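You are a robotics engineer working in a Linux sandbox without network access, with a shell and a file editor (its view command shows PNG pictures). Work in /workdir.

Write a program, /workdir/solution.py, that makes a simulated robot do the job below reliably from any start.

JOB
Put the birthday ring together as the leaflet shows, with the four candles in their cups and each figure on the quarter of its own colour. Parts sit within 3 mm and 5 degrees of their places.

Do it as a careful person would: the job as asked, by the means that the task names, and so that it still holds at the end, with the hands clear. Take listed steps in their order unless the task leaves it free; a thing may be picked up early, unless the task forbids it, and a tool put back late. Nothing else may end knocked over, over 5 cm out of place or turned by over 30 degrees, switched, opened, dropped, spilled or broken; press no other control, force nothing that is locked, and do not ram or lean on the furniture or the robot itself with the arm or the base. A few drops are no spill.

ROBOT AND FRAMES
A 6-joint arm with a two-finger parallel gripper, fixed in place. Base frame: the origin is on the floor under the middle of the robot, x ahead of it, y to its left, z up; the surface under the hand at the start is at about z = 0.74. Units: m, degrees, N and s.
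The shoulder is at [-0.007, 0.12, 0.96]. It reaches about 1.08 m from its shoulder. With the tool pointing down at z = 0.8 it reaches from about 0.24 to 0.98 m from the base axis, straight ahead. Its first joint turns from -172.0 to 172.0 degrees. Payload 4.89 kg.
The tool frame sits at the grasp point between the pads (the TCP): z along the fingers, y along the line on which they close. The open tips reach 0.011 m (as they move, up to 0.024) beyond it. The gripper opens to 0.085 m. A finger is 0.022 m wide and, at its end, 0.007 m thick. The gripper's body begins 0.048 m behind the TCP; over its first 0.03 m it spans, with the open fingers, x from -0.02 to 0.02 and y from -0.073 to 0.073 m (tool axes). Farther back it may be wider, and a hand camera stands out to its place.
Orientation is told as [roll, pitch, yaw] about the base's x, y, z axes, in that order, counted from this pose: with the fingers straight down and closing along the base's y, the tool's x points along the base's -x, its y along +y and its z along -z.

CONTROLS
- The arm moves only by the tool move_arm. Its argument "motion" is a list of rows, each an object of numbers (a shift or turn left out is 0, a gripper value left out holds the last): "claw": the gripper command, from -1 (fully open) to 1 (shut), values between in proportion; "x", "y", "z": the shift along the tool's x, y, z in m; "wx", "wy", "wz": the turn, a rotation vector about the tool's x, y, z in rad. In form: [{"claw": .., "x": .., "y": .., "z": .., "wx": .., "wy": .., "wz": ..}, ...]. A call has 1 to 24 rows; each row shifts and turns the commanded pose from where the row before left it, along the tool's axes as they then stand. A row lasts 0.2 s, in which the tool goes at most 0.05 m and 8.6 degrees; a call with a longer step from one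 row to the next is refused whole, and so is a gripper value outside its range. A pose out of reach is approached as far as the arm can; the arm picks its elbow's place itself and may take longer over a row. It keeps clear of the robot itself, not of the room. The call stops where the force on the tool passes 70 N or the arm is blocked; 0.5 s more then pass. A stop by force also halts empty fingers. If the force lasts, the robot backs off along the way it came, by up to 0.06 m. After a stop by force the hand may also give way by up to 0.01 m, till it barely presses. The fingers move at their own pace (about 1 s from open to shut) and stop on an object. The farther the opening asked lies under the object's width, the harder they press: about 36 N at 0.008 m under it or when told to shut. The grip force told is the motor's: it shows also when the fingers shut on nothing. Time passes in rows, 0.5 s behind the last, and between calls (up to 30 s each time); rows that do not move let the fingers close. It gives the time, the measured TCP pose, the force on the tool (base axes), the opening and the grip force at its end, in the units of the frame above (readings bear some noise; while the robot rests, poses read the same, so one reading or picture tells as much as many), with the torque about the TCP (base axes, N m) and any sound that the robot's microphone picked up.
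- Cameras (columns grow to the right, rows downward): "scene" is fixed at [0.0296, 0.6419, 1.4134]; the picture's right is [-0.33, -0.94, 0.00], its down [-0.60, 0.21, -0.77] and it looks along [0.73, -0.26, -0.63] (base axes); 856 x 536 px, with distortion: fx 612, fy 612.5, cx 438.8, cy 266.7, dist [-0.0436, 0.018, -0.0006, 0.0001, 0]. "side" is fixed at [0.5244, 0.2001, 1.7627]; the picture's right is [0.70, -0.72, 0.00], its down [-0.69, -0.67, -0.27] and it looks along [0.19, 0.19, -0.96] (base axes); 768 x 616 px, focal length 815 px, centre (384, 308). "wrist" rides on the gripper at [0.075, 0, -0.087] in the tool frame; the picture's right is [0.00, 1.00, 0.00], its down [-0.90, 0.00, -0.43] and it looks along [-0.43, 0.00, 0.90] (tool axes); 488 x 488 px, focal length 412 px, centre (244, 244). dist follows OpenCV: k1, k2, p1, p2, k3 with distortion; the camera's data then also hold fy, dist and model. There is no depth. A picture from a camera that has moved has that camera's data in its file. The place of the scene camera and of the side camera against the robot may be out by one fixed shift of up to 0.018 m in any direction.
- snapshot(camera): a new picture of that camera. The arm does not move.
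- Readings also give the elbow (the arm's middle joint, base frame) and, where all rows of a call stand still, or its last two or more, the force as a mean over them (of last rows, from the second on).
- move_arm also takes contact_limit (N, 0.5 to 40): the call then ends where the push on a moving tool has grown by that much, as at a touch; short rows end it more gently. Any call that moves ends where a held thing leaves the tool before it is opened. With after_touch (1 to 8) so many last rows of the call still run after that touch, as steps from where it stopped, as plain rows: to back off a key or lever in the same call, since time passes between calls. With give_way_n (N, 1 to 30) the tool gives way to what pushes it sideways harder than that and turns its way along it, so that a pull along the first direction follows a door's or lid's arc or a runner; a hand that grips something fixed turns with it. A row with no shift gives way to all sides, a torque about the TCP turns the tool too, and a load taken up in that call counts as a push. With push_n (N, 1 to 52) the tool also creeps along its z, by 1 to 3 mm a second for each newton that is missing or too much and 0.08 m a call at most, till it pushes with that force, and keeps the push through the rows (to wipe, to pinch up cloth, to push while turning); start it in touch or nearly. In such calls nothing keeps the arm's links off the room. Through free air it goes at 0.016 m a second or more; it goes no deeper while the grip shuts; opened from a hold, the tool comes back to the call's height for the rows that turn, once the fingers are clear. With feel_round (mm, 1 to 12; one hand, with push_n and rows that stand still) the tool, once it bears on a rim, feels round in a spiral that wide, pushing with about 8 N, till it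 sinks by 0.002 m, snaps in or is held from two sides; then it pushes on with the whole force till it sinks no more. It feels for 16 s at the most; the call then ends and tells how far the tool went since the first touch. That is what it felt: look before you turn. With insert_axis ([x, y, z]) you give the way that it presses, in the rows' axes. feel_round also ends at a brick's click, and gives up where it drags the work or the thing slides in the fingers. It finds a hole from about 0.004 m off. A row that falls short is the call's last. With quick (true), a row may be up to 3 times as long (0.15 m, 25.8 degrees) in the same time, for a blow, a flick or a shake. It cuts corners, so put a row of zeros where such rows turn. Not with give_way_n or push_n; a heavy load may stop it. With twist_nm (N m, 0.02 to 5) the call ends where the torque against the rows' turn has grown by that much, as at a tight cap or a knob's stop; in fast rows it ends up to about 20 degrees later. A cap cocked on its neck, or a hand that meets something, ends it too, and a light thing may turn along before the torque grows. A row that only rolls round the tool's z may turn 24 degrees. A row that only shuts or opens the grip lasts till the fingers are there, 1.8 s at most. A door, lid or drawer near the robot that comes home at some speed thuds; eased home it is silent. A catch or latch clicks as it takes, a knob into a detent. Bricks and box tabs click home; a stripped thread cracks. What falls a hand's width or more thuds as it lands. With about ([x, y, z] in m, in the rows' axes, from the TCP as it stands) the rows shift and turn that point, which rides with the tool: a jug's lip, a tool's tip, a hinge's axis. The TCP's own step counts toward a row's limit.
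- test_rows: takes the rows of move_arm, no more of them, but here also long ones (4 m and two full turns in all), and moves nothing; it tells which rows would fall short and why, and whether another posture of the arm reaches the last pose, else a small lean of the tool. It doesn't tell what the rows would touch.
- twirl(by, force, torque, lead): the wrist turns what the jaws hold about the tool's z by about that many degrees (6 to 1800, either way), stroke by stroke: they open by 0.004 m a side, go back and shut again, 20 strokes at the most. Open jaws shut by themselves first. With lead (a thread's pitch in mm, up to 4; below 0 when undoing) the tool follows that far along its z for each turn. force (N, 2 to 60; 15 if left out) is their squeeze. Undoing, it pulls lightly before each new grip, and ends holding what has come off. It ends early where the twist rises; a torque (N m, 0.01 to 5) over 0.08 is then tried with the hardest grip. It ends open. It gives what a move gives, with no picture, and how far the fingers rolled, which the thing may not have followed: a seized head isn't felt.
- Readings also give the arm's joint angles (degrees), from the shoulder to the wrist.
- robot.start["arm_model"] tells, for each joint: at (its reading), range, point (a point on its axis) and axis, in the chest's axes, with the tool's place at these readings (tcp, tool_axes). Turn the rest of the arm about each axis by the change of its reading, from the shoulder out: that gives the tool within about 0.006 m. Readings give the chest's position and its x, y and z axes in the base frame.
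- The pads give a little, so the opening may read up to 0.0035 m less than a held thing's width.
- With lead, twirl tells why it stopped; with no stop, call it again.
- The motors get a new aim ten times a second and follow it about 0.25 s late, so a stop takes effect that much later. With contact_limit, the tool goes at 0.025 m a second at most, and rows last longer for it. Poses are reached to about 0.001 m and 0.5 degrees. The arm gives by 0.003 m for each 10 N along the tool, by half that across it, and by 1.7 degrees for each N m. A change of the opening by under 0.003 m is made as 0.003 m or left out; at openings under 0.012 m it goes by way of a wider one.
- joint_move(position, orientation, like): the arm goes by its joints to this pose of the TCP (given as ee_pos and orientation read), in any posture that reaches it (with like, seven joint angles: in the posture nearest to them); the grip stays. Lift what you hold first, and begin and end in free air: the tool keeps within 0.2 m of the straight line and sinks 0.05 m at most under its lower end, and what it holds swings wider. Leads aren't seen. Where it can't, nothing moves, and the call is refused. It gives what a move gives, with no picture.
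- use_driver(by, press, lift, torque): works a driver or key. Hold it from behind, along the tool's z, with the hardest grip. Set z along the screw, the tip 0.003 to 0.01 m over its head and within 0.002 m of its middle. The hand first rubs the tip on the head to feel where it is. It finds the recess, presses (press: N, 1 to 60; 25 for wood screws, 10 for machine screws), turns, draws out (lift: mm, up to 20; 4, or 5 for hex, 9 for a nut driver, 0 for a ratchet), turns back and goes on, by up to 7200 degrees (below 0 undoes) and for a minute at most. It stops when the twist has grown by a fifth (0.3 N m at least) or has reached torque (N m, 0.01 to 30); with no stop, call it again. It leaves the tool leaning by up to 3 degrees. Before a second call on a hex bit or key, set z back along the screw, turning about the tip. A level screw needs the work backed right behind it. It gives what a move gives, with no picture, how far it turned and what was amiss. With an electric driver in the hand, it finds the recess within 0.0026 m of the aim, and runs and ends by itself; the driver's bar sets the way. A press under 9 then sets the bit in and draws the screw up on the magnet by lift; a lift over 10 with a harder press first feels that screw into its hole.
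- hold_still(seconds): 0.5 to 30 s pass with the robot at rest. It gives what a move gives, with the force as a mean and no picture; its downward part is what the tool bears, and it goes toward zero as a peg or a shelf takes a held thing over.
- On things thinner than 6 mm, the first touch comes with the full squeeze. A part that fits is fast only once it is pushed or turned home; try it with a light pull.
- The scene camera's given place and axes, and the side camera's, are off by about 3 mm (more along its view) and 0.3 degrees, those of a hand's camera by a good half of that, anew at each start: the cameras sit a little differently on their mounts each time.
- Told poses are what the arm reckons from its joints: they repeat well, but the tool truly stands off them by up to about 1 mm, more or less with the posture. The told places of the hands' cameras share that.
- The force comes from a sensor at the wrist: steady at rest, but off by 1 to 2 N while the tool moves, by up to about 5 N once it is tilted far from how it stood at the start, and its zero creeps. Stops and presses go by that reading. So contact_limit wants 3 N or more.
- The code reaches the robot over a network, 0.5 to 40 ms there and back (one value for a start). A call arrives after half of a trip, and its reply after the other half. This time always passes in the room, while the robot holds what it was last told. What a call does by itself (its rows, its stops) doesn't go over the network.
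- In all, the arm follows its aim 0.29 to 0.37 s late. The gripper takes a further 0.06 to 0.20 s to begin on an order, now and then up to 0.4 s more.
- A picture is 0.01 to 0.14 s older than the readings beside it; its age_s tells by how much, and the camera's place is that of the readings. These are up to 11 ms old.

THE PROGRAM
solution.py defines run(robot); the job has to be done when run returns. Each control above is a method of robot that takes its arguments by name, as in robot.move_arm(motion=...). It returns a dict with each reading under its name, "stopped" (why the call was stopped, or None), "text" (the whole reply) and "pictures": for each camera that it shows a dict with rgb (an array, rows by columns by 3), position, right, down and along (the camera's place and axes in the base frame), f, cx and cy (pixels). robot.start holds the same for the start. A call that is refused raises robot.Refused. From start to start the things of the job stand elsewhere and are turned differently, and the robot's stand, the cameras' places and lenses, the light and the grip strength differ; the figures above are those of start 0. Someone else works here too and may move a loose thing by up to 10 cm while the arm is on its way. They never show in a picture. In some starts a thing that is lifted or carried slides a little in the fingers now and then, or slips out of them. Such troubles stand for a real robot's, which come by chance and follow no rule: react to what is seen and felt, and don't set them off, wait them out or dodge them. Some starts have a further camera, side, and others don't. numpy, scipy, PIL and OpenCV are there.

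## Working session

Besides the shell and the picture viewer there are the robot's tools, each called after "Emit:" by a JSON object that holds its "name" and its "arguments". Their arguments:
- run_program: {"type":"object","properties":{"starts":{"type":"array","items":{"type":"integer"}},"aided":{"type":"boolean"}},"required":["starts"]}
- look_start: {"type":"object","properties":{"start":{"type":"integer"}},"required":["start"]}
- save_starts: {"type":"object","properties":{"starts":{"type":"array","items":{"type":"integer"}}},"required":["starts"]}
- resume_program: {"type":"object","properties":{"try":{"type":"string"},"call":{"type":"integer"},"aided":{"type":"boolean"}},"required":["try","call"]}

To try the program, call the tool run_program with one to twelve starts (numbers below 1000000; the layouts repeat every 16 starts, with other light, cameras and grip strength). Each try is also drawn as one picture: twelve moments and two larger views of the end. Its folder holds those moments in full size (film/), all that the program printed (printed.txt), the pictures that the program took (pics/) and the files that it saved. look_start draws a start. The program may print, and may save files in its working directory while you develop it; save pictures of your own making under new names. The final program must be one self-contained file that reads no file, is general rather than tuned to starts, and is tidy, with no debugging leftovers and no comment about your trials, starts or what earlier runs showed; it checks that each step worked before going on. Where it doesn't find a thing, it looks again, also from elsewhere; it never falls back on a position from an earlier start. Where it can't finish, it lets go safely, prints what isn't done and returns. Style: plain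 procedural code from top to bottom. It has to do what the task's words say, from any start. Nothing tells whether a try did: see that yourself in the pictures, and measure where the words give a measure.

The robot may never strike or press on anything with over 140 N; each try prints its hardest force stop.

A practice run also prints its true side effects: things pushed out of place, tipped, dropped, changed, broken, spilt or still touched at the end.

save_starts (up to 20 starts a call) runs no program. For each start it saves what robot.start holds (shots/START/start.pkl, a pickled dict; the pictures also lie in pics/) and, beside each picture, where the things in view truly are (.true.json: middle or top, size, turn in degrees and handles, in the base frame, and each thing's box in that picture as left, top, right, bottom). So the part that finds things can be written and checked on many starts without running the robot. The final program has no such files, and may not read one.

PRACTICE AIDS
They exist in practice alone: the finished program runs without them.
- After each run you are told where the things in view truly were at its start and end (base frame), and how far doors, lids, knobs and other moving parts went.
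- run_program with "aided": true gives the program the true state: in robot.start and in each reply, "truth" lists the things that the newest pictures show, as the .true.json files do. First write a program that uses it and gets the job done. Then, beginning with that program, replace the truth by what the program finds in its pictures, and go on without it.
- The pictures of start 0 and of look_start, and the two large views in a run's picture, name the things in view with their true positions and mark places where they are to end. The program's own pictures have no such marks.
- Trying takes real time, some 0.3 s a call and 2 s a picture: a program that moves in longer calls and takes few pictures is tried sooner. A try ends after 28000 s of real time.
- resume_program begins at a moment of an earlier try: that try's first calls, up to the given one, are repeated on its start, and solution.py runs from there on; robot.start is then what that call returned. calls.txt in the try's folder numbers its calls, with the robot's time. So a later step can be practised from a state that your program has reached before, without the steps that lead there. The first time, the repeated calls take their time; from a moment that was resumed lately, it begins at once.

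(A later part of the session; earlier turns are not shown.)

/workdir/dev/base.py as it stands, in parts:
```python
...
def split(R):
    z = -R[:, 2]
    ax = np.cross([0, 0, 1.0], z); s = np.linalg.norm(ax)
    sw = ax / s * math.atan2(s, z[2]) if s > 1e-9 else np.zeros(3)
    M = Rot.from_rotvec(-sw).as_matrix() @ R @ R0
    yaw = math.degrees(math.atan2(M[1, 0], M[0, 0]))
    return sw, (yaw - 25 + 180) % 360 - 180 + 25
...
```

View /workdir/runs/021_start309/film.png

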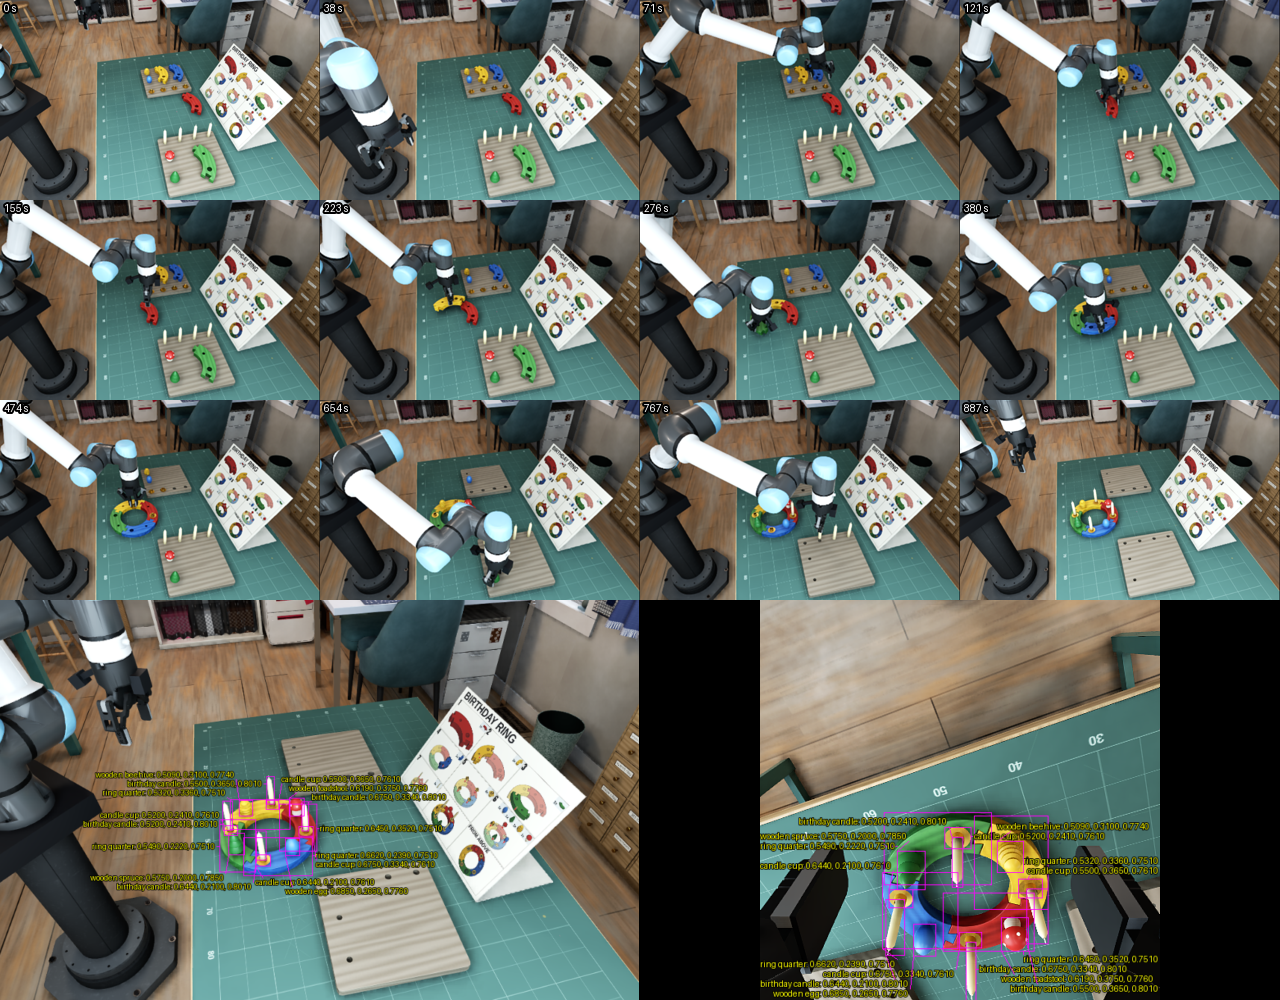

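```bash
cd /workdir && cat > dev/check.py <<'EOF'
import numpy as np,sys
# per start: 4 x (quarter x y z yaw | cup x y z | candle x y z | figure x y z), in mm
def check(name,rows):
    a=np.array(rows,float).reshape(4,13)
    h=lambda d:np.array([np.cos(np.radians(d)),np.sin(np.radians(d))])
    q=a[:,:2]; yaw=a[:,3]
    dy=(yaw-yaw[0]-90*np.arange(4)+180)%360-180
    y0=yaw[0]+dy.mean(); c=q.mean(0)
    r=np.linalg.norm(q-c,axis=1).mean(); off=np.mean([(np.degrees(np.arctan2(*(q[k]-c)[::-1]))-y0-90*k+180)%360-180 for k in range(4)])
    eq=max(np.linalg.norm(q[k]-c-r*h(y0+off+90*k)) for k in range(4))
    cups=[c+90*h(y0+67.5+90*k) for k in range(4)]; figs=[c+90*h(y0+112.5+90*k) for k in range(4)]
    ec=max(np.linalg.norm(a[:,4:6]-p,axis=1).min() for p in cups)
    ek=max(np.linalg.norm(a[:,7:9]-p,axis=1).min() for p in cups)
    ef=max(np.linalg.norm(a[k,10:12]-figs[k]) for k in range(4))
    ez=np.abs(np.c_[a[:,2]-751,a[:,6]-761,a[:,9]-801,a[:,12]-[776,774,785,776]]).max()
    print(name,'quarter %.1f mm %.1f deg, cup %.1f, candle %.1f, figure %.1f, height %.0f'%(eq,np.abs(dy).max(),ec,ek,ef,ez))
for line in open(sys.argv[1]):
    if line.strip():
        n,*v=line.replace('|',' ').split(); check(n,v)
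EOF
cat > dev/end021.txt <<'EOF'
304 672 352 751 -49 639 213 761 696 326 801 652 379 776 | 557 360 751 41 524 270 761 582 384 801 530 340 774 | 549 246 751 131 582 384 761 524 269 801 570 218 785 | 664 237 751 -139 696 327 761 639 212 801 691 258 776
305 690 337 751 -60 633 208 761 711 309 801 675 368 776 | 579 366 751 30 530 284 761 608 386 801 548 352 774 | 550 256 751 121 608 386 761 530 284 801 566 225 785 | 662 227 751 -150 710 309 761 633 208 801 693 242 776
306 640 413 751 -67 568 291 761 656 382 801 629 445 776 | 533 455 751 24 475 378 761 564 471 801 501 443 774 | 492 348 751 114 564 471 761 475 377 801 503 315 785 | 598 306 751 -157 657 382 761 568 291 801 631 318 776
307 576 385 751 -51 538 249 761 487 422 801 556 414 776 | 461 398 751 38 425 310 761 538 249 801 433 379 774 | 449 285 751 129 487 422 761 425 309 801 468 256 785 | 563 272 751 -141 599 360 761 599 361 801 592 292 776
308 630 291 751 -77 537 184 761 567 362 801 625 325 776 | 533 351 751 13 463 287 761 641 258 801 499 346 774 | 473 254 751 103 567 362 761 463 287 801 478 220 785 | 570 194 751 -167 640 258 761 537 184 801 605 200 776
309 645 352 751 -37 644 210 761 675 334 801 619 375 776 | 532 336 751 53 520 241 761 550 365 801 509 310 774 | 549 222 751 143 550 365 761 520 241 801 575 200 785 | 662 239 751 -126 675 334 761 644 210 801 685 265 776
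310 672 356 751 -28 692 215 761 704 342 801 643 374 776 | 562 322 751 62 564 226 761 575 354 801 543 293 774 | 596 212 751 153 575 353 761 564 225 801 625 194 785 | 705 246 751 -118 704 342 761 692 215 801 724 275 776
311 646 368 751 -52 607 231 761 669 342 801 627 396 776 | 532 381 751 38 495 293 761 557 405 801 503 362 774 | 519 268 751 128 558 405 761 495 293 801 538 239 785 | 632 254 751 -142 669 342 761 606 231 801 661 273 776
312 589 321 751 -43 573 179 761 616 300 801 565 346 776 | 475 316 751 47 452 223 761 496 344 801 450 293 774 | 480 202 751 137 496 344 761 452 223 801 503 176 785 | 594 207 751 -132 616 300 761 573 179 801 620 230 776
313 662 295 751 -53 620 158 761 510 222 801 643 324 776 | 549 311 751 37 511 223 761 685 269 801 519 292 774 | 533 197 751 127 574 334 761 574 333 801 552 168 785 | 646 181 751 -143 685 269 761 621 159 801 675 200 776
314 623 436 751 -83 520 339 761 520 339 801 621 470 776 | 533 506 751 7 456 450 761 456 450 801 499 505 774 | 463 416 751 97 567 513 761 567 514 801 464 382 785 | 553 346 751 -173 630 402 761 631 402 801 588 347 776
315 584 362 751 -53 542 227 761 607 336 801 566 392 776 | 471 379 751 37 497 402 761 497 402 801 442 361 774 | 454 266 751 127 431 292 761 543 227 801 473 237 785 | 568 250 751 -143 607 336 761 431 292 801 598 268 776
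EOF
python3 dev/check.py dev/end021.txt
python3 - <<'EOF'
from PIL import Image, ImageDraw
import glob
W=Image.new('RGB',(4*400,3*400))
for i,s in enumerate(range(304,316)):
    f=sorted(glob.glob(f'/workdir/runs/021_start{s}/pics/*wrist*.png'))
    im=Image.open(f[-2]).convert('RGB').resize((400,400)); ImageDraw.Draw(im).text((5,5),str(s),fill='white')
    W.paste(im,(i%4*400,i//4*400))
W.save('/workdir/v/ends021.png')
EOF
```

```text
304 quarter 0.5 mm 0.0 deg, cup 1.2, candle 1.7, figure 1.4, height 0
305 quarter 0.8 mm 1.0 deg, cup 1.1, candle 1.6, figure 1.2, height 0
306 quarter 0.5 mm 1.0 deg, cup 1.3, candle 2.1, figure 0.8, height 0
307 quarter 0.8 mm 1.0 deg, cup 0.9, candle 1.2, figure 1.0, height 0
308 quarter 0.0 mm 0.0 deg, cup 1.0, candle 1.0, figure 1.5, height 0
309 quarter 0.5 mm 1.0 deg, cup 1.1, candle 1.1, figure 1.0, height 0
310 quarter 0.5 mm 1.0 deg, cup 1.2, candle 1.6, figure 1.4, height 0
311 quarter 0.4 mm 0.0 deg, cup 0.9, candle 1.3, figure 0.9, height 0
312 quarter 0.0 mm 1.0 deg, cup 1.1, candle 1.1, figure 1.1, height 0
313 quarter 0.4 mm 0.0 deg, cup 1.3, candle 1.5, figure 1.0, height 0
314 quarter 0.0 mm 0.0 deg, cup 1.1, candle 1.3, figure 1.0, height 0
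315 quarter 0.7 mm 0.0 deg, cup 1.2, candle 1.2, figure 1.3, height 0
```

View /workdir/v/ends021.png

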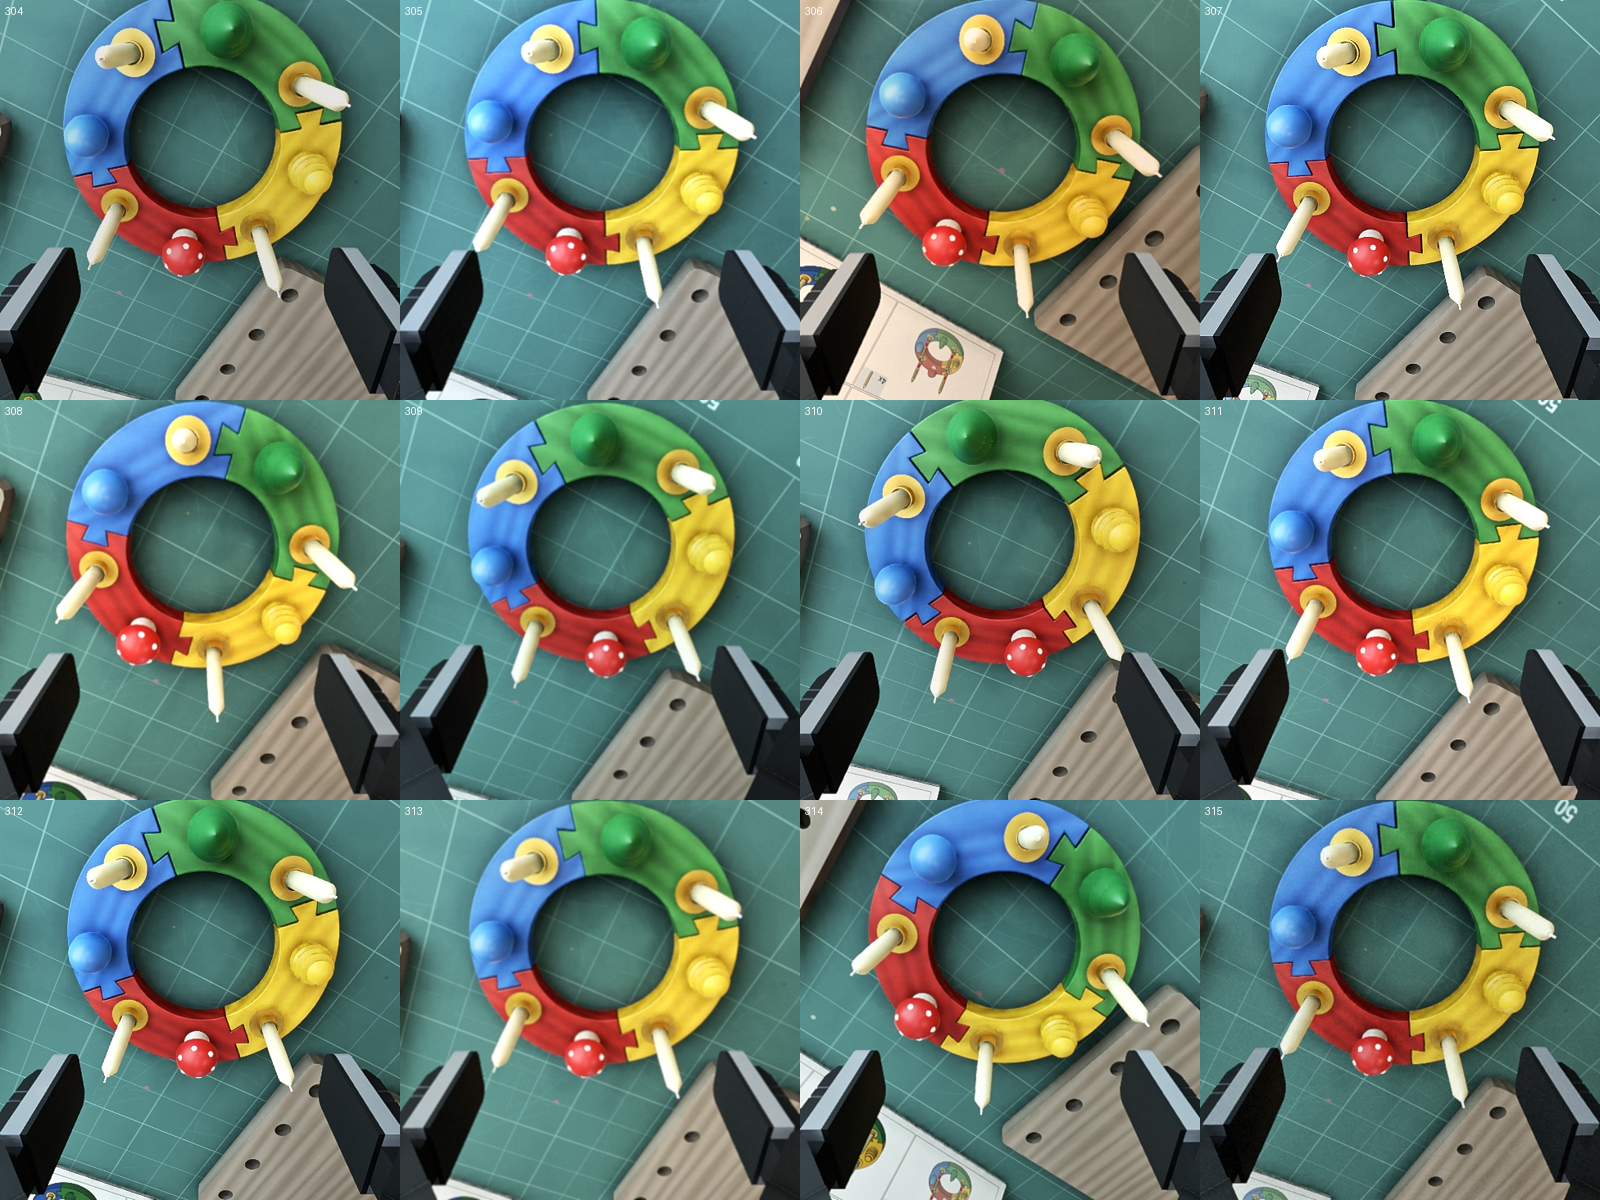

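Emit:
{"name": "run_program", "arguments": {"starts": [316,317,318,319,412,413,414,415,520,521,522,523], "aided": false}}

```text
start 316: the program ran to its end; ended at 802 s after 439 calls; force stops 0; side effects: none; picture: runs/022_start316/film.png
truly, at the start (base frame, m): ring quarter middle [0.777, 0.42, 0.751], turned -30.0 degrees; candle cup middle [0.567, 0.408, 0.758], turned -45.0 degrees; birthday candle middle [0.832, 0.143, 0.794], turned -45.0 degrees; wooden toadstool middle [0.751, -0.018, 0.755], turned -17.0 degrees; ring quarter middle [0.538, 0.559, 0.77], turned -45.0 degrees; candle cup middle [0.612, 0.453, 0.758], turned -45.0 degrees; birthday candle middle [0.877, 0.188, 0.794], turned -45.0 degrees; wooden beehive middle [0.447, 0.533, 0.771], turned -45.0 degrees; ring quarter middle [1.017, 0.148, 0.77], turned -45.0 degrees; candle cup middle [0.657, 0.498, 0.758], turned -45.0 degrees; birthday candle middle [0.922, 0.234, 0.794], turned -45.0 degrees; wooden spruce middle [0.953, 0.027, 0.782], turned -45.0 degrees; ring quarter middle [0.601, 0.623, 0.77], turned -45.0 degrees; candle cup middle [0.703, 0.543, 0.758], turned -45.0 degrees; birthday candle middle [0.967, 0.279, 0.794], turned -45.0 degrees; wooden egg middle [0.508, 0.473, 0.772], turned -45.0 degrees
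truly, at the end (base frame, m): ring quarter middle [0.668, 0.29, 0.751], turned -30.0 degrees; candle cup middle [0.7, 0.275, 0.761], turned 143.0 degrees; birthday candle middle [0.572, 0.291, 0.801], turned -112.0 degrees; wooden toadstool middle [0.64, 0.31, 0.776], turned -131.0 degrees; ring quarter middle [0.557, 0.26, 0.751], turned 60.0 degrees; candle cup middle [0.572, 0.291, 0.761], turned -127.0 degrees; birthday candle middle [0.7, 0.275, 0.801], turned 157.0 degrees; wooden beehive middle [0.538, 0.231, 0.774], turned -97.0 degrees; ring quarter middle [0.588, 0.149, 0.751], turned 150.0 degrees; candle cup middle [0.557, 0.164, 0.761], turned -39.0 degrees; birthday candle middle [0.557, 0.163, 0.801], turned -22.0 degrees; wooden spruce middle [0.616, 0.13, 0.785], turned 37.0 degrees; ring quarter middle [0.698, 0.18, 0.751], turned -120.0 degrees; candle cup middle [0.683, 0.149, 0.761], turned 38.0 degrees; birthday candle middle [0.683, 0.149, 0.801], turned 68.0 degrees; wooden egg middle [0.718, 0.208, 0.776], turned 88.0 degrees
Trouble: the green quarter slipped out of the fingers.
The ring is finished.

start 317: the program ran to its end; ended at 807 s after 443 calls; force stops 0; side effects: none; picture: runs/022_start317/film.png
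truly, at the start (base frame, m): ring quarter middle [0.665, 0.473, 0.751], turned -60.0 degrees; candle cup middle [0.421, 0.483, 0.758], turned -47.0 degrees; birthday candle middle [0.693, 0.21, 0.794], turned -46.0 degrees; wooden toadstool middle [0.75, 0.157, 0.773], turned -46.0 degrees; ring quarter middle [0.397, 0.636, 0.77], turned -47.0 degrees; candle cup middle [0.468, 0.526, 0.758], turned -47.0 degrees; birthday candle middle [0.739, 0.255, 0.794], turned -46.0 degrees; wooden beehive middle [0.306, 0.613, 0.771], turned -47.0 degrees; ring quarter middle [0.879, 0.211, 0.77], turned -46.0 degrees; candle cup middle [0.515, 0.57, 0.758], turned -47.0 degrees; birthday candle middle [0.785, 0.299, 0.794], turned -46.0 degrees; wooden spruce middle [0.813, 0.092, 0.782], turned -46.0 degrees; ring quarter middle [0.463, 0.697, 0.77], turned -47.0 degrees; candle cup middle [0.562, 0.613, 0.758], turned -47.0 degrees; birthday candle middle [0.831, 0.344, 0.794], turned -46.0 degrees; wooden egg middle [0.364, 0.55, 0.772], turned -47.0 degrees
truly, at the end (base frame, m): ring quarter middle [0.636, 0.404, 0.751], turned -60.0 degrees; candle cup middle [0.577, 0.274, 0.761], turned 5.0 degrees; birthday candle middle [0.655, 0.376, 0.801], turned 126.0 degrees; wooden toadstool middle [0.621, 0.435, 0.776], turned 171.0 degrees; ring quarter middle [0.525, 0.433, 0.751], turned 30.0 degrees; candle cup middle [0.476, 0.351, 0.761], turned -85.0 degrees; birthday candle middle [0.553, 0.453, 0.801], turned -143.0 degrees; wooden beehive middle [0.494, 0.419, 0.774], turned -145.0 degrees; ring quarter middle [0.496, 0.323, 0.751], turned 120.0 degrees; candle cup middle [0.553, 0.453, 0.761], turned -175.0 degrees; birthday candle middle [0.476, 0.351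, 0.801], turned -58.0 degrees; wooden spruce middle [0.511, 0.292, 0.785], turned 7.0 degrees; ring quarter middle [0.606, 0.294, 0.751], turned -150.0 degrees; candle cup middle [0.655, 0.375, 0.761], turned 95.0 degrees; birthday candle middle [0.577, 0.274, 0.801], turned 32.0 degrees; wooden egg middle [0.637, 0.309, 0.776], turned 36.0 degrees
Trouble: the yellow quarter was not free for the fingers.
Trouble: the blue quarter slipped out of the fingers.
The ring is finished.

start 318: the program ran to its end; ended at 939 s after 509 calls; force stops 0; side effects: none; picture: runs/022_start318/film.png
truly, at the start (base frame, m): ring quarter middle [0.783, 0.48, 0.751], turned -71.0 degrees; candle cup middle [0.523, 0.517, 0.758], turned -43.0 degrees; birthday candle middle [0.794, 0.256, 0.794], turned -44.0 degrees; wooden toadstool middle [0.706, 0.098, 0.755], turned 141.0 degrees; ring quarter middle [0.489, 0.668, 0.77], turned -43.0 degrees; candle cup middle [0.567, 0.564, 0.758], turned -43.0 degrees; birthday candle middle [0.838, 0.302, 0.794], turned -44.0 degrees; wooden beehive middle [0.4, 0.639, 0.771], turned -43.0 degrees; ring quarter middle [0.979, 0.265, 0.77], turned -44.0 degrees; candle cup middle [0.611, 0.611, 0.758], turned -43.0 degrees; birthday candle middle [0.882, 0.348, 0.794], turned -44.0 degrees; wooden spruce middle [0.918, 0.143, 0.782], turned -44.0 degrees; ring quarter middle [0.551, 0.734, 0.77], turned -43.0 degrees; candle cup middle [0.655, 0.657, 0.758], turned -43.0 degrees; birthday candle middle [0.927, 0.395, 0.794], turned -44.0 degrees; wooden egg middle [0.462, 0.58, 0.772], turned -43.0 degrees
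truly, at the end (base frame, m): ring quarter middle [0.677, 0.353, 0.751], turned -71.0 degrees; candle cup middle [0.595, 0.237, 0.761], turned -1.0 degrees; birthday candle middle [0.606, 0.417, 0.801], turned -153.0 degrees; wooden toadstool middle [0.668, 0.386, 0.776], turned 124.0 degrees; ring quarter middle [0.574, 0.404, 0.751], turned 18.0 degrees; candle cup middle [0.509, 0.333, 0.761], turned -92.0 degrees; birthday candle middle [0.509, 0.333, 0.801], turned -63.0 degrees; wooden beehive middle [0.54, 0.396, 0.774], turned -153.0 degrees; ring quarter middle [0.523, 0.301, 0.751], turned 109.0 degrees; candle cup middle [0.691, 0.321, 0.761], turned 88.0 degrees; birthday candle middle [0.595, 0.237, 0.801], turned 29.0 degrees; wooden spruce middle [0.532, 0.268, 0.785], turned -17.0 degrees; ring quarter middle [0.626, 0.251, 0.751], turned -162.0 degrees; candle cup middle [0.606, 0.417, 0.761], turned 177.0 degrees; birthday candle middle [0.691, 0.321, 0.801], turned 103.0 degrees; wooden egg middle [0.66, 0.259, 0.776], turned 44.0 degrees
Trouble: the red quarter is not where it was.
Trouble: the green quarter does not sit home.
The ring is finished.

start 319: the program ran to its end; ended at 724 s after 404 calls; force stops 0; side effects: none; picture: runs/022_start319/film.png
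truly, at the start (base frame, m): ring quarter middle [0.713, 0.456, 0.751], turned -32.0 degrees; candle cup middle [0.427, 0.477, 0.758], turned -43.0 degrees; birthday candle middle [0.686, 0.223, 0.794], turned -47.0 degrees; wooden toadstool middle [0.742, 0.169, 0.773], turned -47.0 degrees; ring quarter middle [0.393, 0.628, 0.77], turned -43.0 degrees; candle cup middle [0.471, 0.524, 0.758], turned -43.0 degrees; birthday candle middle [0.733, 0.267, 0.794], turned -47.0 degrees; wooden beehive middle [0.304, 0.598, 0.771], turned -43.0 degrees; ring quarter middle [0.872, 0.221, 0.77], turned -47.0 degrees; candle cup middle [0.515, 0.57, 0.758], turned -43.0 degrees; birthday candle middle [0.78, 0.31, 0.794], turned -47.0 degrees; wooden spruce middle [0.803, 0.103, 0.782], turned -47.0 degrees; ring quarter middle [0.454, 0.693, 0.77], turned -43.0 degrees; candle cup middle [0.558, 0.617, 0.758], turned -43.0 degrees; birthday candle middle [0.827, 0.354, 0.794], turned -47.0 degrees; wooden egg middle [0.366, 0.54, 0.772], turned -43.0 degrees
truly, at the end (base frame, m): ring quarter middle [0.603, 0.427, 0.751], turned -32.0 degrees; candle cup middle [0.613, 0.285, 0.761], turned 38.0 degrees; birthday candle middle [0.634, 0.411, 0.801], turned -26.0 degrees; wooden toadstool middle [0.575, 0.447, 0.776], turned -160.0 degrees; ring quarter middle [0.491, 0.401, 0.751], turned 58.0 degrees; candle cup middle [0.487, 0.305, 0.761], turned -52.0 degrees; birthday candle middle [0.508, 0.431, 0.801], turned -116.0 degrees; wooden beehive middle [0.47, 0.373, 0.774], turned -113.0 degrees; ring quarter middle [0.517, 0.289, 0.751], turned 149.0 degrees; candle cup middle [0.507, 0.431, 0.761], turned -142.0 degrees; birthday candle middle [0.486,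 0.305, 0.801], turned -27.0 degrees; wooden spruce middle [0.546, 0.269, 0.785], turned 33.0 degrees; ring quarter middle [0.629, 0.316, 0.751], turned -122.0 degrees; candle cup middle [0.634, 0.411, 0.761], turned -52.0 degrees; birthday candle middle [0.613, 0.285, 0.801], turned 48.0 degrees; wooden egg middle [0.649, 0.343, 0.776], turned 68.0 degrees
The ring is finished.

start 412: the program ran to its end; ended at 762 s after 418 calls; force stops 0; side effects: none; picture: runs/022_start412/film.png
truly, at the start (base frame, m): ring quarter middle [0.777, 0.42, 0.751], turned -30.0 degrees; candle cup middle [0.567, 0.407, 0.758], turned -45.0 degrees; birthday candle middle [0.832, 0.143, 0.794], turned -45.0 degrees; wooden toadstool middle [0.751, -0.018, 0.755], turned -17.0 degrees; ring quarter middle [0.538, 0.559, 0.77], turned -45.0 degrees; candle cup middle [0.612, 0.452, 0.758], turned -45.0 degrees; birthday candle middle [0.877, 0.188, 0.794], turned -45.0 degrees; wooden beehive middle [0.448, 0.532, 0.771], turned -45.0 degrees; ring quarter middle [1.017, 0.147, 0.77], turned -45.0 degrees; candle cup middle [0.658, 0.498, 0.758], turned -45.0 degrees; birthday candle middle [0.922, 0.233, 0.794], turned -45.0 degrees; wooden spruce middle [0.953, 0.027, 0.782], turned -45.0 degrees; ring quarter middle [0.601, 0.623, 0.77], turned -45.0 degrees; candle cup middle [0.703, 0.543, 0.758], turned -45.0 degrees; birthday candle middle [0.967, 0.279, 0.794], turned -45.0 degrees; wooden egg middle [0.508, 0.472, 0.772], turned -45.0 degrees
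truly, at the end (base frame, m): ring quarter middle [0.668, 0.291, 0.751], turned -30.0 degrees; candle cup middle [0.7, 0.277, 0.761], turned 142.0 degrees; birthday candle middle [0.572, 0.293, 0.801], turned -113.0 degrees; wooden toadstool middle [0.64, 0.311, 0.776], turned -132.0 degrees; ring quarter middle [0.558, 0.262, 0.751], turned 60.0 degrees; candle cup middle [0.572, 0.293, 0.761], turned -128.0 degrees; birthday candle middle [0.7, 0.277, 0.801], turned 158.0 degrees; wooden beehive middle [0.538, 0.233, 0.774], turned -98.0 degrees; ring quarter middle [0.588, 0.151, 0.751], turned 150.0 degrees; candle cup middle [0.557, 0.165, 0.761], turned -37.0 degrees; birthday candle middle [0.557, 0.166, 0.801], turned -22.0 degrees; wooden spruce middle [0.617, 0.132, 0.785], turned 38.0 degrees; ring quarter middle [0.698, 0.181, 0.751], turned -120.0 degrees; candle cup middle [0.683, 0.15, 0.761], turned 38.0 degrees; birthday candle middle [0.683, 0.15, 0.801], turned 68.0 degrees; wooden egg middle [0.717, 0.209, 0.776], turned -96.0 degrees
The ring is finished.

start 413: the program ran to its end; ended at 721 s after 395 calls; force stops 0; side effects: none; picture: runs/022_start413/film.png
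truly, at the start (base frame, m): ring quarter middle [0.665, 0.473, 0.751], turned -60.0 degrees; candle cup middle [0.421, 0.483, 0.758], turned -47.0 degrees; birthday candle middle [0.693, 0.21, 0.794], turned -46.0 degrees; wooden toadstool middle [0.75, 0.156, 0.773], turned -46.0 degrees; ring quarter middle [0.397, 0.636, 0.77], turned -47.0 degrees; candle cup middle [0.468, 0.526, 0.758], turned -47.0 degrees; birthday candle middle [0.739, 0.254, 0.794], turned -46.0 degrees; wooden beehive middle [0.306, 0.613, 0.771], turned -47.0 degrees; ring quarter middle [0.879, 0.211, 0.77], turned -46.0 degrees; candle cup middle [0.515, 0.57, 0.758], turned -47.0 degrees; birthday candle middle [0.785, 0.299, 0.794], turned -46.0 degrees; wooden spruce middle [0.813, 0.092, 0.782], turned -46.0 degrees; ring quarter middle [0.464, 0.697, 0.77], turned -47.0 degrees; candle cup middle [0.562, 0.613, 0.758], turned -47.0 degrees; birthday candle middle [0.831, 0.343, 0.794], turned -46.0 degrees; wooden egg middle [0.364, 0.55, 0.772], turned -47.0 degrees
truly, at the end (base frame, m): ring quarter middle [0.637, 0.404, 0.751], turned -60.0 degrees; candle cup middle [0.58, 0.274, 0.761], turned 7.0 degrees; birthday candle middle [0.657, 0.376, 0.801], turned -52.0 degrees; wooden toadstool middle [0.622, 0.435, 0.776], turned 172.0 degrees; ring quarter middle [0.525, 0.433, 0.751], turned 30.0 degrees; candle cup middle [0.477, 0.351, 0.761], turned -85.0 degrees; birthday candle middle [0.553, 0.453, 0.801], turned -143.0 degrees; wooden beehive middle [0.494, 0.418, 0.774], turned -145.0 degrees; ring quarter middle [0.497, 0.323, 0.751], turned 121.0 degrees; candle cup middle [0.554, 0.453, 0.761], turned -176.0 degrees; birthday candle middle [0.477, 0.351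, 0.801], turned -54.0 degrees; wooden spruce middle [0.513, 0.292, 0.785], turned 7.0 degrees; ring quarter middle [0.608, 0.294, 0.751], turned -150.0 degrees; candle cup middle [0.657, 0.376, 0.761], turned 97.0 degrees; birthday candle middle [0.58, 0.274, 0.801], turned 38.0 degrees; wooden egg middle [0.639, 0.309, 0.776], turned 37.0 degrees
The ring is finished.

start 414: the program ran to its end; ended at 740 s after 399 calls; force stops 0; side effects: none; picture: runs/022_start414/film.png
truly, at the start (base frame, m): ring quarter middle [0.783, 0.48, 0.751], turned -71.0 degrees; candle cup middle [0.524, 0.517, 0.758], turned -43.0 degrees; birthday candle middle [0.794, 0.256, 0.794], turned -44.0 degrees; wooden toadstool middle [0.706, 0.098, 0.755], turned 141.0 degrees; ring quarter middle [0.49, 0.668, 0.77], turned -43.0 degrees; candle cup middle [0.568, 0.564, 0.758], turned -43.0 degrees; birthday candle middle [0.838, 0.302, 0.794], turned -44.0 degrees; wooden beehive middle [0.4, 0.638, 0.771], turned -43.0 degrees; ring quarter middle [0.98, 0.264, 0.77], turned -44.0 degrees; candle cup middle [0.611, 0.61, 0.758], turned -43.0 degrees; birthday candle middle [0.882, 0.348, 0.794], turned -44.0 degrees; wooden spruce middle [0.918, 0.142, 0.782], turned -44.0 degrees; ring quarter middle [0.551, 0.733, 0.77], turned -43.0 degrees; candle cup middle [0.655, 0.657, 0.758], turned -43.0 degrees; birthday candle middle [0.927, 0.394, 0.794], turned -44.0 degrees; wooden egg middle [0.462, 0.58, 0.772], turned -43.0 degrees
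truly, at the end (base frame, m): ring quarter middle [0.653, 0.35, 0.751], turned -71.0 degrees; candle cup middle [0.57, 0.236, 0.761], turned -1.0 degrees; birthday candle middle [0.667, 0.319, 0.801], turned 118.0 degrees; wooden toadstool middle [0.644, 0.383, 0.776], turned 124.0 degrees; ring quarter middle [0.551, 0.401, 0.751], turned 18.0 degrees; candle cup middle [0.486, 0.331, 0.761], turned -94.0 degrees; birthday candle middle [0.583, 0.414, 0.801], turned -153.0 degrees; wooden beehive middle [0.517, 0.393, 0.774], turned -152.0 degrees; ring quarter middle [0.5, 0.3, 0.751], turned 109.0 degrees; candle cup middle [0.583, 0.414, 0.761], turned 176.0 degrees; birthday candle middle [0.485, 0.331, 0.801], turned -64.0 degrees; wooden spruce middle [0.508, 0.266, 0.785], turned -18.0 degrees; ring quarter middle [0.602, 0.249, 0.751], turned -162.0 degrees; candle cup middle [0.667, 0.318, 0.761], turned 88.0 degrees; birthday candle middle [0.57, 0.236, 0.801], turned 12.0 degrees; wooden egg middle [0.636, 0.256, 0.776], turned 43.0 degrees
The ring is finished.

start 415: the program ran to its end; ended at 741 s after 409 calls; force stops 0; side effects: none; picture: runs/022_start415/film.png
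truly, at the start (base frame, m): ring quarter middle [0.713, 0.456, 0.751], turned -32.0 degrees; candle cup middle [0.427, 0.477, 0.758], turned -43.0 degrees; birthday candle middle [0.686, 0.223, 0.794], turned -47.0 degrees; wooden toadstool middle [0.742, 0.169, 0.773], turned -47.0 degrees; ring quarter middle [0.393, 0.628, 0.77], turned -43.0 degrees; candle cup middle [0.471, 0.524, 0.758], turned -43.0 degrees; birthday candle middle [0.733, 0.267, 0.794], turned -47.0 degrees; wooden beehive middle [0.304, 0.598, 0.771], turned -43.0 degrees; ring quarter middle [0.872, 0.221, 0.77], turned -47.0 degrees; candle cup middle [0.515, 0.57, 0.758], turned -43.0 degrees; birthday candle middle [0.78, 0.31, 0.794], turned -47.0 degrees; wooden spruce middle [0.803, 0.103, 0.782], turned -47.0 degrees; ring quarter middle [0.454, 0.693, 0.77], turned -43.0 degrees; candle cup middle [0.558, 0.617, 0.758], turned -43.0 degrees; birthday candle middle [0.827, 0.354, 0.794], turned -47.0 degrees; wooden egg middle [0.366, 0.54, 0.772], turned -43.0 degrees
truly, at the end (base frame, m): ring quarter middle [0.603, 0.426, 0.751], turned -32.0 degrees; candle cup middle [0.612, 0.284, 0.761], turned 37.0 degrees; birthday candle middle [0.634, 0.409, 0.801], turned -27.0 degrees; wooden toadstool middle [0.576, 0.447, 0.776], turned -162.0 degrees; ring quarter middle [0.492, 0.401, 0.751], turned 58.0 degrees; candle cup middle [0.487, 0.306, 0.761], turned -53.0 degrees; birthday candle middle [0.508, 0.433, 0.801], turned -118.0 degrees; wooden beehive middle [0.471, 0.374, 0.774], turned -113.0 degrees; ring quarter middle [0.517, 0.29, 0.751], turned 148.0 degrees; candle cup middle [0.508, 0.432, 0.761], turned -143.0 degrees; birthday candle middle [0.487,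 0.306, 0.801], turned -27.0 degrees; wooden spruce middle [0.545, 0.269, 0.785], turned 33.0 degrees; ring quarter middle [0.628, 0.315, 0.751], turned -122.0 degrees; candle cup middle [0.634, 0.409, 0.761], turned -53.0 degrees; birthday candle middle [0.612, 0.284, 0.801], turned 48.0 degrees; wooden egg middle [0.649, 0.342, 0.776], turned 67.0 degrees
The ring is finished.

start 520: the program ran to its end; ended at 752 s after 420 calls; force stops 0; side effects: none; picture: runs/022_start520/film.png
truly, at the start (base frame, m): ring quarter middle [0.739, 0.412, 0.751], turned -42.0 degrees; candle cup middle [0.461, 0.443, 0.758], turned -45.0 degrees; birthday candle middle [0.727, 0.179, 0.794], turned -43.0 degrees; wooden toadstool middle [0.651, 0.028, 0.755], turned 86.0 degrees; ring quarter middle [0.431, 0.595, 0.77], turned -45.0 degrees; candle cup middle [0.506, 0.488, 0.758], turned -45.0 degrees; birthday candle middle [0.77, 0.226, 0.794], turned -43.0 degrees; wooden beehive middle [0.341, 0.568, 0.771], turned -45.0 degrees; ring quarter middle [0.912, 0.191, 0.77], turned -43.0 degrees; candle cup middle [0.551, 0.533, 0.758], turned -45.0 degrees; birthday candle middle [0.813, 0.273, 0.794], turned -43.0 degrees; wooden spruce middle [0.853, 0.068, 0.782], turned -43.0 degrees; ring quarter middle [0.495, 0.658, 0.77], turned -45.0 degrees; candle cup middle [0.597, 0.579, 0.758], turned -45.0 degrees; birthday candle middle [0.857, 0.32, 0.794], turned -43.0 degrees; wooden egg middle [0.401, 0.508, 0.772], turned -45.0 degrees
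truly, at the end (base frame, m): ring quarter middle [0.611, 0.343, 0.751], turned -41.0 degrees; candle cup middle [0.597, 0.201, 0.761], turned 29.0 degrees; birthday candle middle [0.639, 0.322, 0.801], turned -31.0 degrees; wooden toadstool middle [0.587, 0.368, 0.776], turned -99.0 degrees; ring quarter middle [0.497, 0.336, 0.751], turned 48.0 degrees; candle cup middle [0.476, 0.243, 0.761], turned -65.0 degrees; birthday candle middle [0.517, 0.364, 0.801], turned -123.0 degrees; wooden beehive middle [0.471, 0.312, 0.774], turned -125.0 degrees; ring quarter middle [0.504, 0.222, 0.751], turned 139.0 degrees; candle cup middle [0.517, 0.364, 0.761], turned -155.0 degrees; birthday candle middle [0.476, 0.243, 0.801], turned -32.0 degrees; wooden spruce middle [0.528, 0.197, 0.785], turned 29.0 degrees; ring quarter middle [0.618, 0.229, 0.751], turned -132.0 degrees; candle cup middle [0.639, 0.322, 0.761], turned -64.0 degrees; birthday candle middle [0.597, 0.201, 0.801], turned 59.0 degrees; wooden egg middle [0.643, 0.253, 0.776], turned 71.0 degrees
The ring is finished.

start 521: the program ran to its end; ended at 802 s after 456 calls; force stops 0; side effects: none; picture: runs/022_start521/film.png
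truly, at the start (base frame, m): ring quarter middle [0.772, 0.427, 0.751], turned -56.0 degrees; candle cup middle [0.532, 0.443, 0.758], turned -45.0 degrees; birthday candle middle [0.796, 0.179, 0.794], turned -45.0 degrees; wooden toadstool middle [0.854, 0.126, 0.773], turned -45.0 degrees; ring quarter middle [0.502, 0.595, 0.77], turned -45.0 degrees; candle cup middle [0.577, 0.488, 0.758], turned -45.0 degrees; birthday candle middle [0.841, 0.224, 0.794], turned -45.0 degrees; wooden beehive middle [0.412, 0.568, 0.771], turned -45.0 degrees; ring quarter middle [0.982, 0.183, 0.77], turned -45.0 degrees; candle cup middle [0.622, 0.533, 0.758], turned -45.0 degrees; birthday candle middle [0.887, 0.269, 0.794], turned -45.0 degrees; wooden spruce middle [0.918, 0.063, 0.782], turned -45.0 degrees; ring quarter middle [0.566, 0.658, 0.77], turned -45.0 degrees; candle cup middle [0.708, 0.62, 0.753], turned -39.0 degrees; birthday candle middle [0.932, 0.314, 0.794], turned -45.0 degrees; wooden egg middle [0.472, 0.508, 0.772], turned -45.0 degrees
truly, at the end (base frame, m): ring quarter middle [0.663, 0.298, 0.751], turned -55.0 degrees; candle cup middle [0.616, 0.164, 0.761], turned 12.0 degrees; birthday candle middle [0.508, 0.233, 0.801], turned -48.0 degrees; wooden toadstool middle [0.646, 0.328, 0.776], turned 178.0 degrees; ring quarter middle [0.55, 0.319, 0.751], turned 34.0 degrees; candle cup middle [0.508, 0.233, 0.761], turned -78.0 degrees; birthday candle middle [0.684, 0.271, 0.801], turned -48.0 degrees; wooden beehive middle [0.52, 0.302, 0.774], turned -138.0 degrees; ring quarter middle [0.53, 0.206, 0.751], turned 125.0 degrees; candle cup middle [0.578, 0.341, 0.761], turned -167.0 degrees; birthday candle middle [0.577, 0.341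, 0.801], turned -138.0 degrees; wooden spruce middle [0.547, 0.176, 0.785], turned 12.0 degrees; ring quarter middle [0.643, 0.186, 0.751], turned -146.0 degrees; candle cup middle [0.685, 0.271, 0.761], turned -55.0 degrees; birthday candle middle [0.616, 0.164, 0.801], turned 42.0 degrees; wooden egg middle [0.673, 0.203, 0.776], turned 57.0 degrees
The ring is finished.

start 522: the program ran to its end; ended at 761 s after 421 calls; force stops 0; side effects: none; picture: runs/022_start522/film.png
truly, at the start (base frame, m): ring quarter middle [0.643, 0.531, 0.751], turned -62.0 degrees; candle cup middle [0.39, 0.513, 0.758], turned -45.0 degrees; birthday candle middle [0.641, 0.266, 0.794], turned -43.0 degrees; wooden toadstool middle [0.701, 0.215, 0.773], turned -43.0 degrees; ring quarter middle [0.361, 0.665, 0.77], turned -45.0 degrees; candle cup middle [0.436, 0.559, 0.758], turned -45.0 degrees; birthday candle middle [0.685, 0.312, 0.794], turned -43.0 degrees; wooden beehive middle [0.271, 0.639, 0.771], turned -45.0 degrees; ring quarter middle [0.827, 0.277, 0.77], turned -43.0 degrees; candle cup middle [0.481, 0.604, 0.758], turned -45.0 degrees; birthday candle middle [0.729, 0.359, 0.794], turned -43.0 degrees; wooden spruce middle [0.767, 0.154, 0.782], turned -43.0 degrees; ring quarter middle [0.425, 0.729, 0.77], turned -45.0 degrees; candle cup middle [0.526, 0.649, 0.758], turned -45.0 degrees; birthday candle middle [0.772, 0.406, 0.794], turned -43.0 degrees; wooden egg middle [0.331, 0.578, 0.772], turned -45.0 degrees
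truly, at the end (base frame, m): ring quarter middle [0.613, 0.461, 0.751], turned -63.0 degrees; candle cup middle [0.548, 0.334, 0.761], turned -11.0 degrees; birthday candle middle [0.548, 0.334, 0.801], turned 36.0 degrees; wooden toadstool middle [0.601, 0.493, 0.776], turned 172.0 degrees; ring quarter middle [0.505, 0.497, 0.751], turned 27.0 degrees; candle cup middle [0.451, 0.418, 0.761], turned -86.0 degrees; birthday candle middle [0.451, 0.418, 0.801], turned -69.0 degrees; wooden beehive middle [0.473, 0.484, 0.774], turned -146.0 degrees; ring quarter middle [0.469, 0.388, 0.751], turned 117.0 degrees; candle cup middle [0.535, 0.515, 0.761], turned -176.0 degrees; birthday candle middle [0.535, 0.515, 0.801], turned -159.0 degrees; wooden spruce middle [0.483, 0.356, 0.785], turned -9.0 degrees; ring quarter middle [0.578, 0.353, 0.751], turned -153.0 degrees; candle cup middle [0.632, 0.431, 0.761], turned 95.0 degrees; birthday candle middle [0.632, 0.431, 0.801], turned 111.0 degrees; wooden egg middle [0.61, 0.366, 0.776], turned 34.0 degrees
The ring is finished.

start 523: the program ran to its end; ended at 740 s after 410 calls; force stops 0; side effects: none; picture: runs/022_start523/film.png
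truly, at the start (base frame, m): ring quarter middle [0.693, 0.532, 0.751], turned -54.0 degrees; candle cup middle [0.457, 0.512, 0.758], turned -42.0 degrees; birthday candle middle [0.721, 0.247, 0.794], turned -48.0 degrees; wooden toadstool middle [0.777, 0.193, 0.773], turned -48.0 degrees; ring quarter middle [0.419, 0.662, 0.77], turned -42.0 degrees; candle cup middle [0.5, 0.56, 0.758], turned -42.0 degrees; birthday candle middle [0.768, 0.291, 0.794], turned -48.0 degrees; wooden beehive middle [0.331, 0.631, 0.771], turned -42.0 degrees; ring quarter middle [0.907, 0.244, 0.77], turned -48.0 degrees; candle cup middle [0.542, 0.608, 0.758], turned -42.0 degrees; birthday candle middle [0.816, 0.334, 0.794], turned -48.0 degrees; wooden spruce middle [0.837, 0.126, 0.782], turned -48.0 degrees; ring quarter middle [0.479, 0.729, 0.77], turned -42.0 degrees; candle cup middle [0.632, 0.662, 0.754], turned -142.0 degrees; birthday candle middle [0.863, 0.377, 0.794], turned -48.0 degrees; wooden egg middle [0.394, 0.574, 0.772], turned -42.0 degrees
truly, at the end (base frame, m): ring quarter middle [0.582, 0.363, 0.751], turned -54.0 degrees; candle cup middle [0.43, 0.294, 0.761], turned -73.0 degrees; birthday candle middle [0.605, 0.337, 0.801], turned -49.0 degrees; wooden toadstool middle [0.565, 0.392, 0.776], turned 177.0 degrees; ring quarter middle [0.47, 0.381, 0.751], turned 36.0 degrees; candle cup middle [0.495, 0.403, 0.761], turned -163.0 degrees; birthday candle middle [0.495, 0.403, 0.801], turned -139.0 degrees; wooden beehive middle [0.44, 0.363, 0.774], turned -134.0 degrees; ring quarter middle [0.452, 0.268, 0.751], turned 126.0 degrees; candle cup middle [0.539, 0.227, 0.761], turned 18.0 degrees; birthday candle middle [0.539, 0.227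, 0.801], turned 42.0 degrees; wooden spruce middle [0.47, 0.238, 0.785], turned -4.0 degrees; ring quarter middle [0.565, 0.25, 0.751], turned -144.0 degrees; candle cup middle [0.605, 0.337, 0.761], turned -174.0 degrees; birthday candle middle [0.43, 0.294, 0.801], turned -65.0 degrees; wooden egg middle [0.595, 0.268, 0.776], turned 47.0 degrees
The ring is finished.
```

```bash
cd /workdir && ls runs/021_start310/pics | grep png | sed -n 36,52p; python3 - <<'EOF'
from PIL import Image, ImageDraw
import glob
f=sorted(glob.glob('/workdir/runs/021_start310/pics/*wrist*.png'))
W=Image.new('RGB',(4*360,3*360))
for i,g in enumerate(f[37:49]):
    im=Image.open(g).convert('RGB').resize((360,360)); ImageDraw.Draw(im).text((5,5),g.split('/')[-1],fill='white')
    W.paste(im,(i%4*360,i//4*360))
W.save('/workdir/v/a.png')
EOF
```

```text
095_wrist.png
097_wrist.png
099_wrist.png
102_wrist.png
104_wrist.png
108_wrist.png
111_wrist.png
117_wrist.png
121_wrist.png
124_wrist.png
128_wrist.png
136_wrist.png
138_wrist.png
142_wrist.png
144_wrist.png
146_wrist.png
150_wrist.png
```

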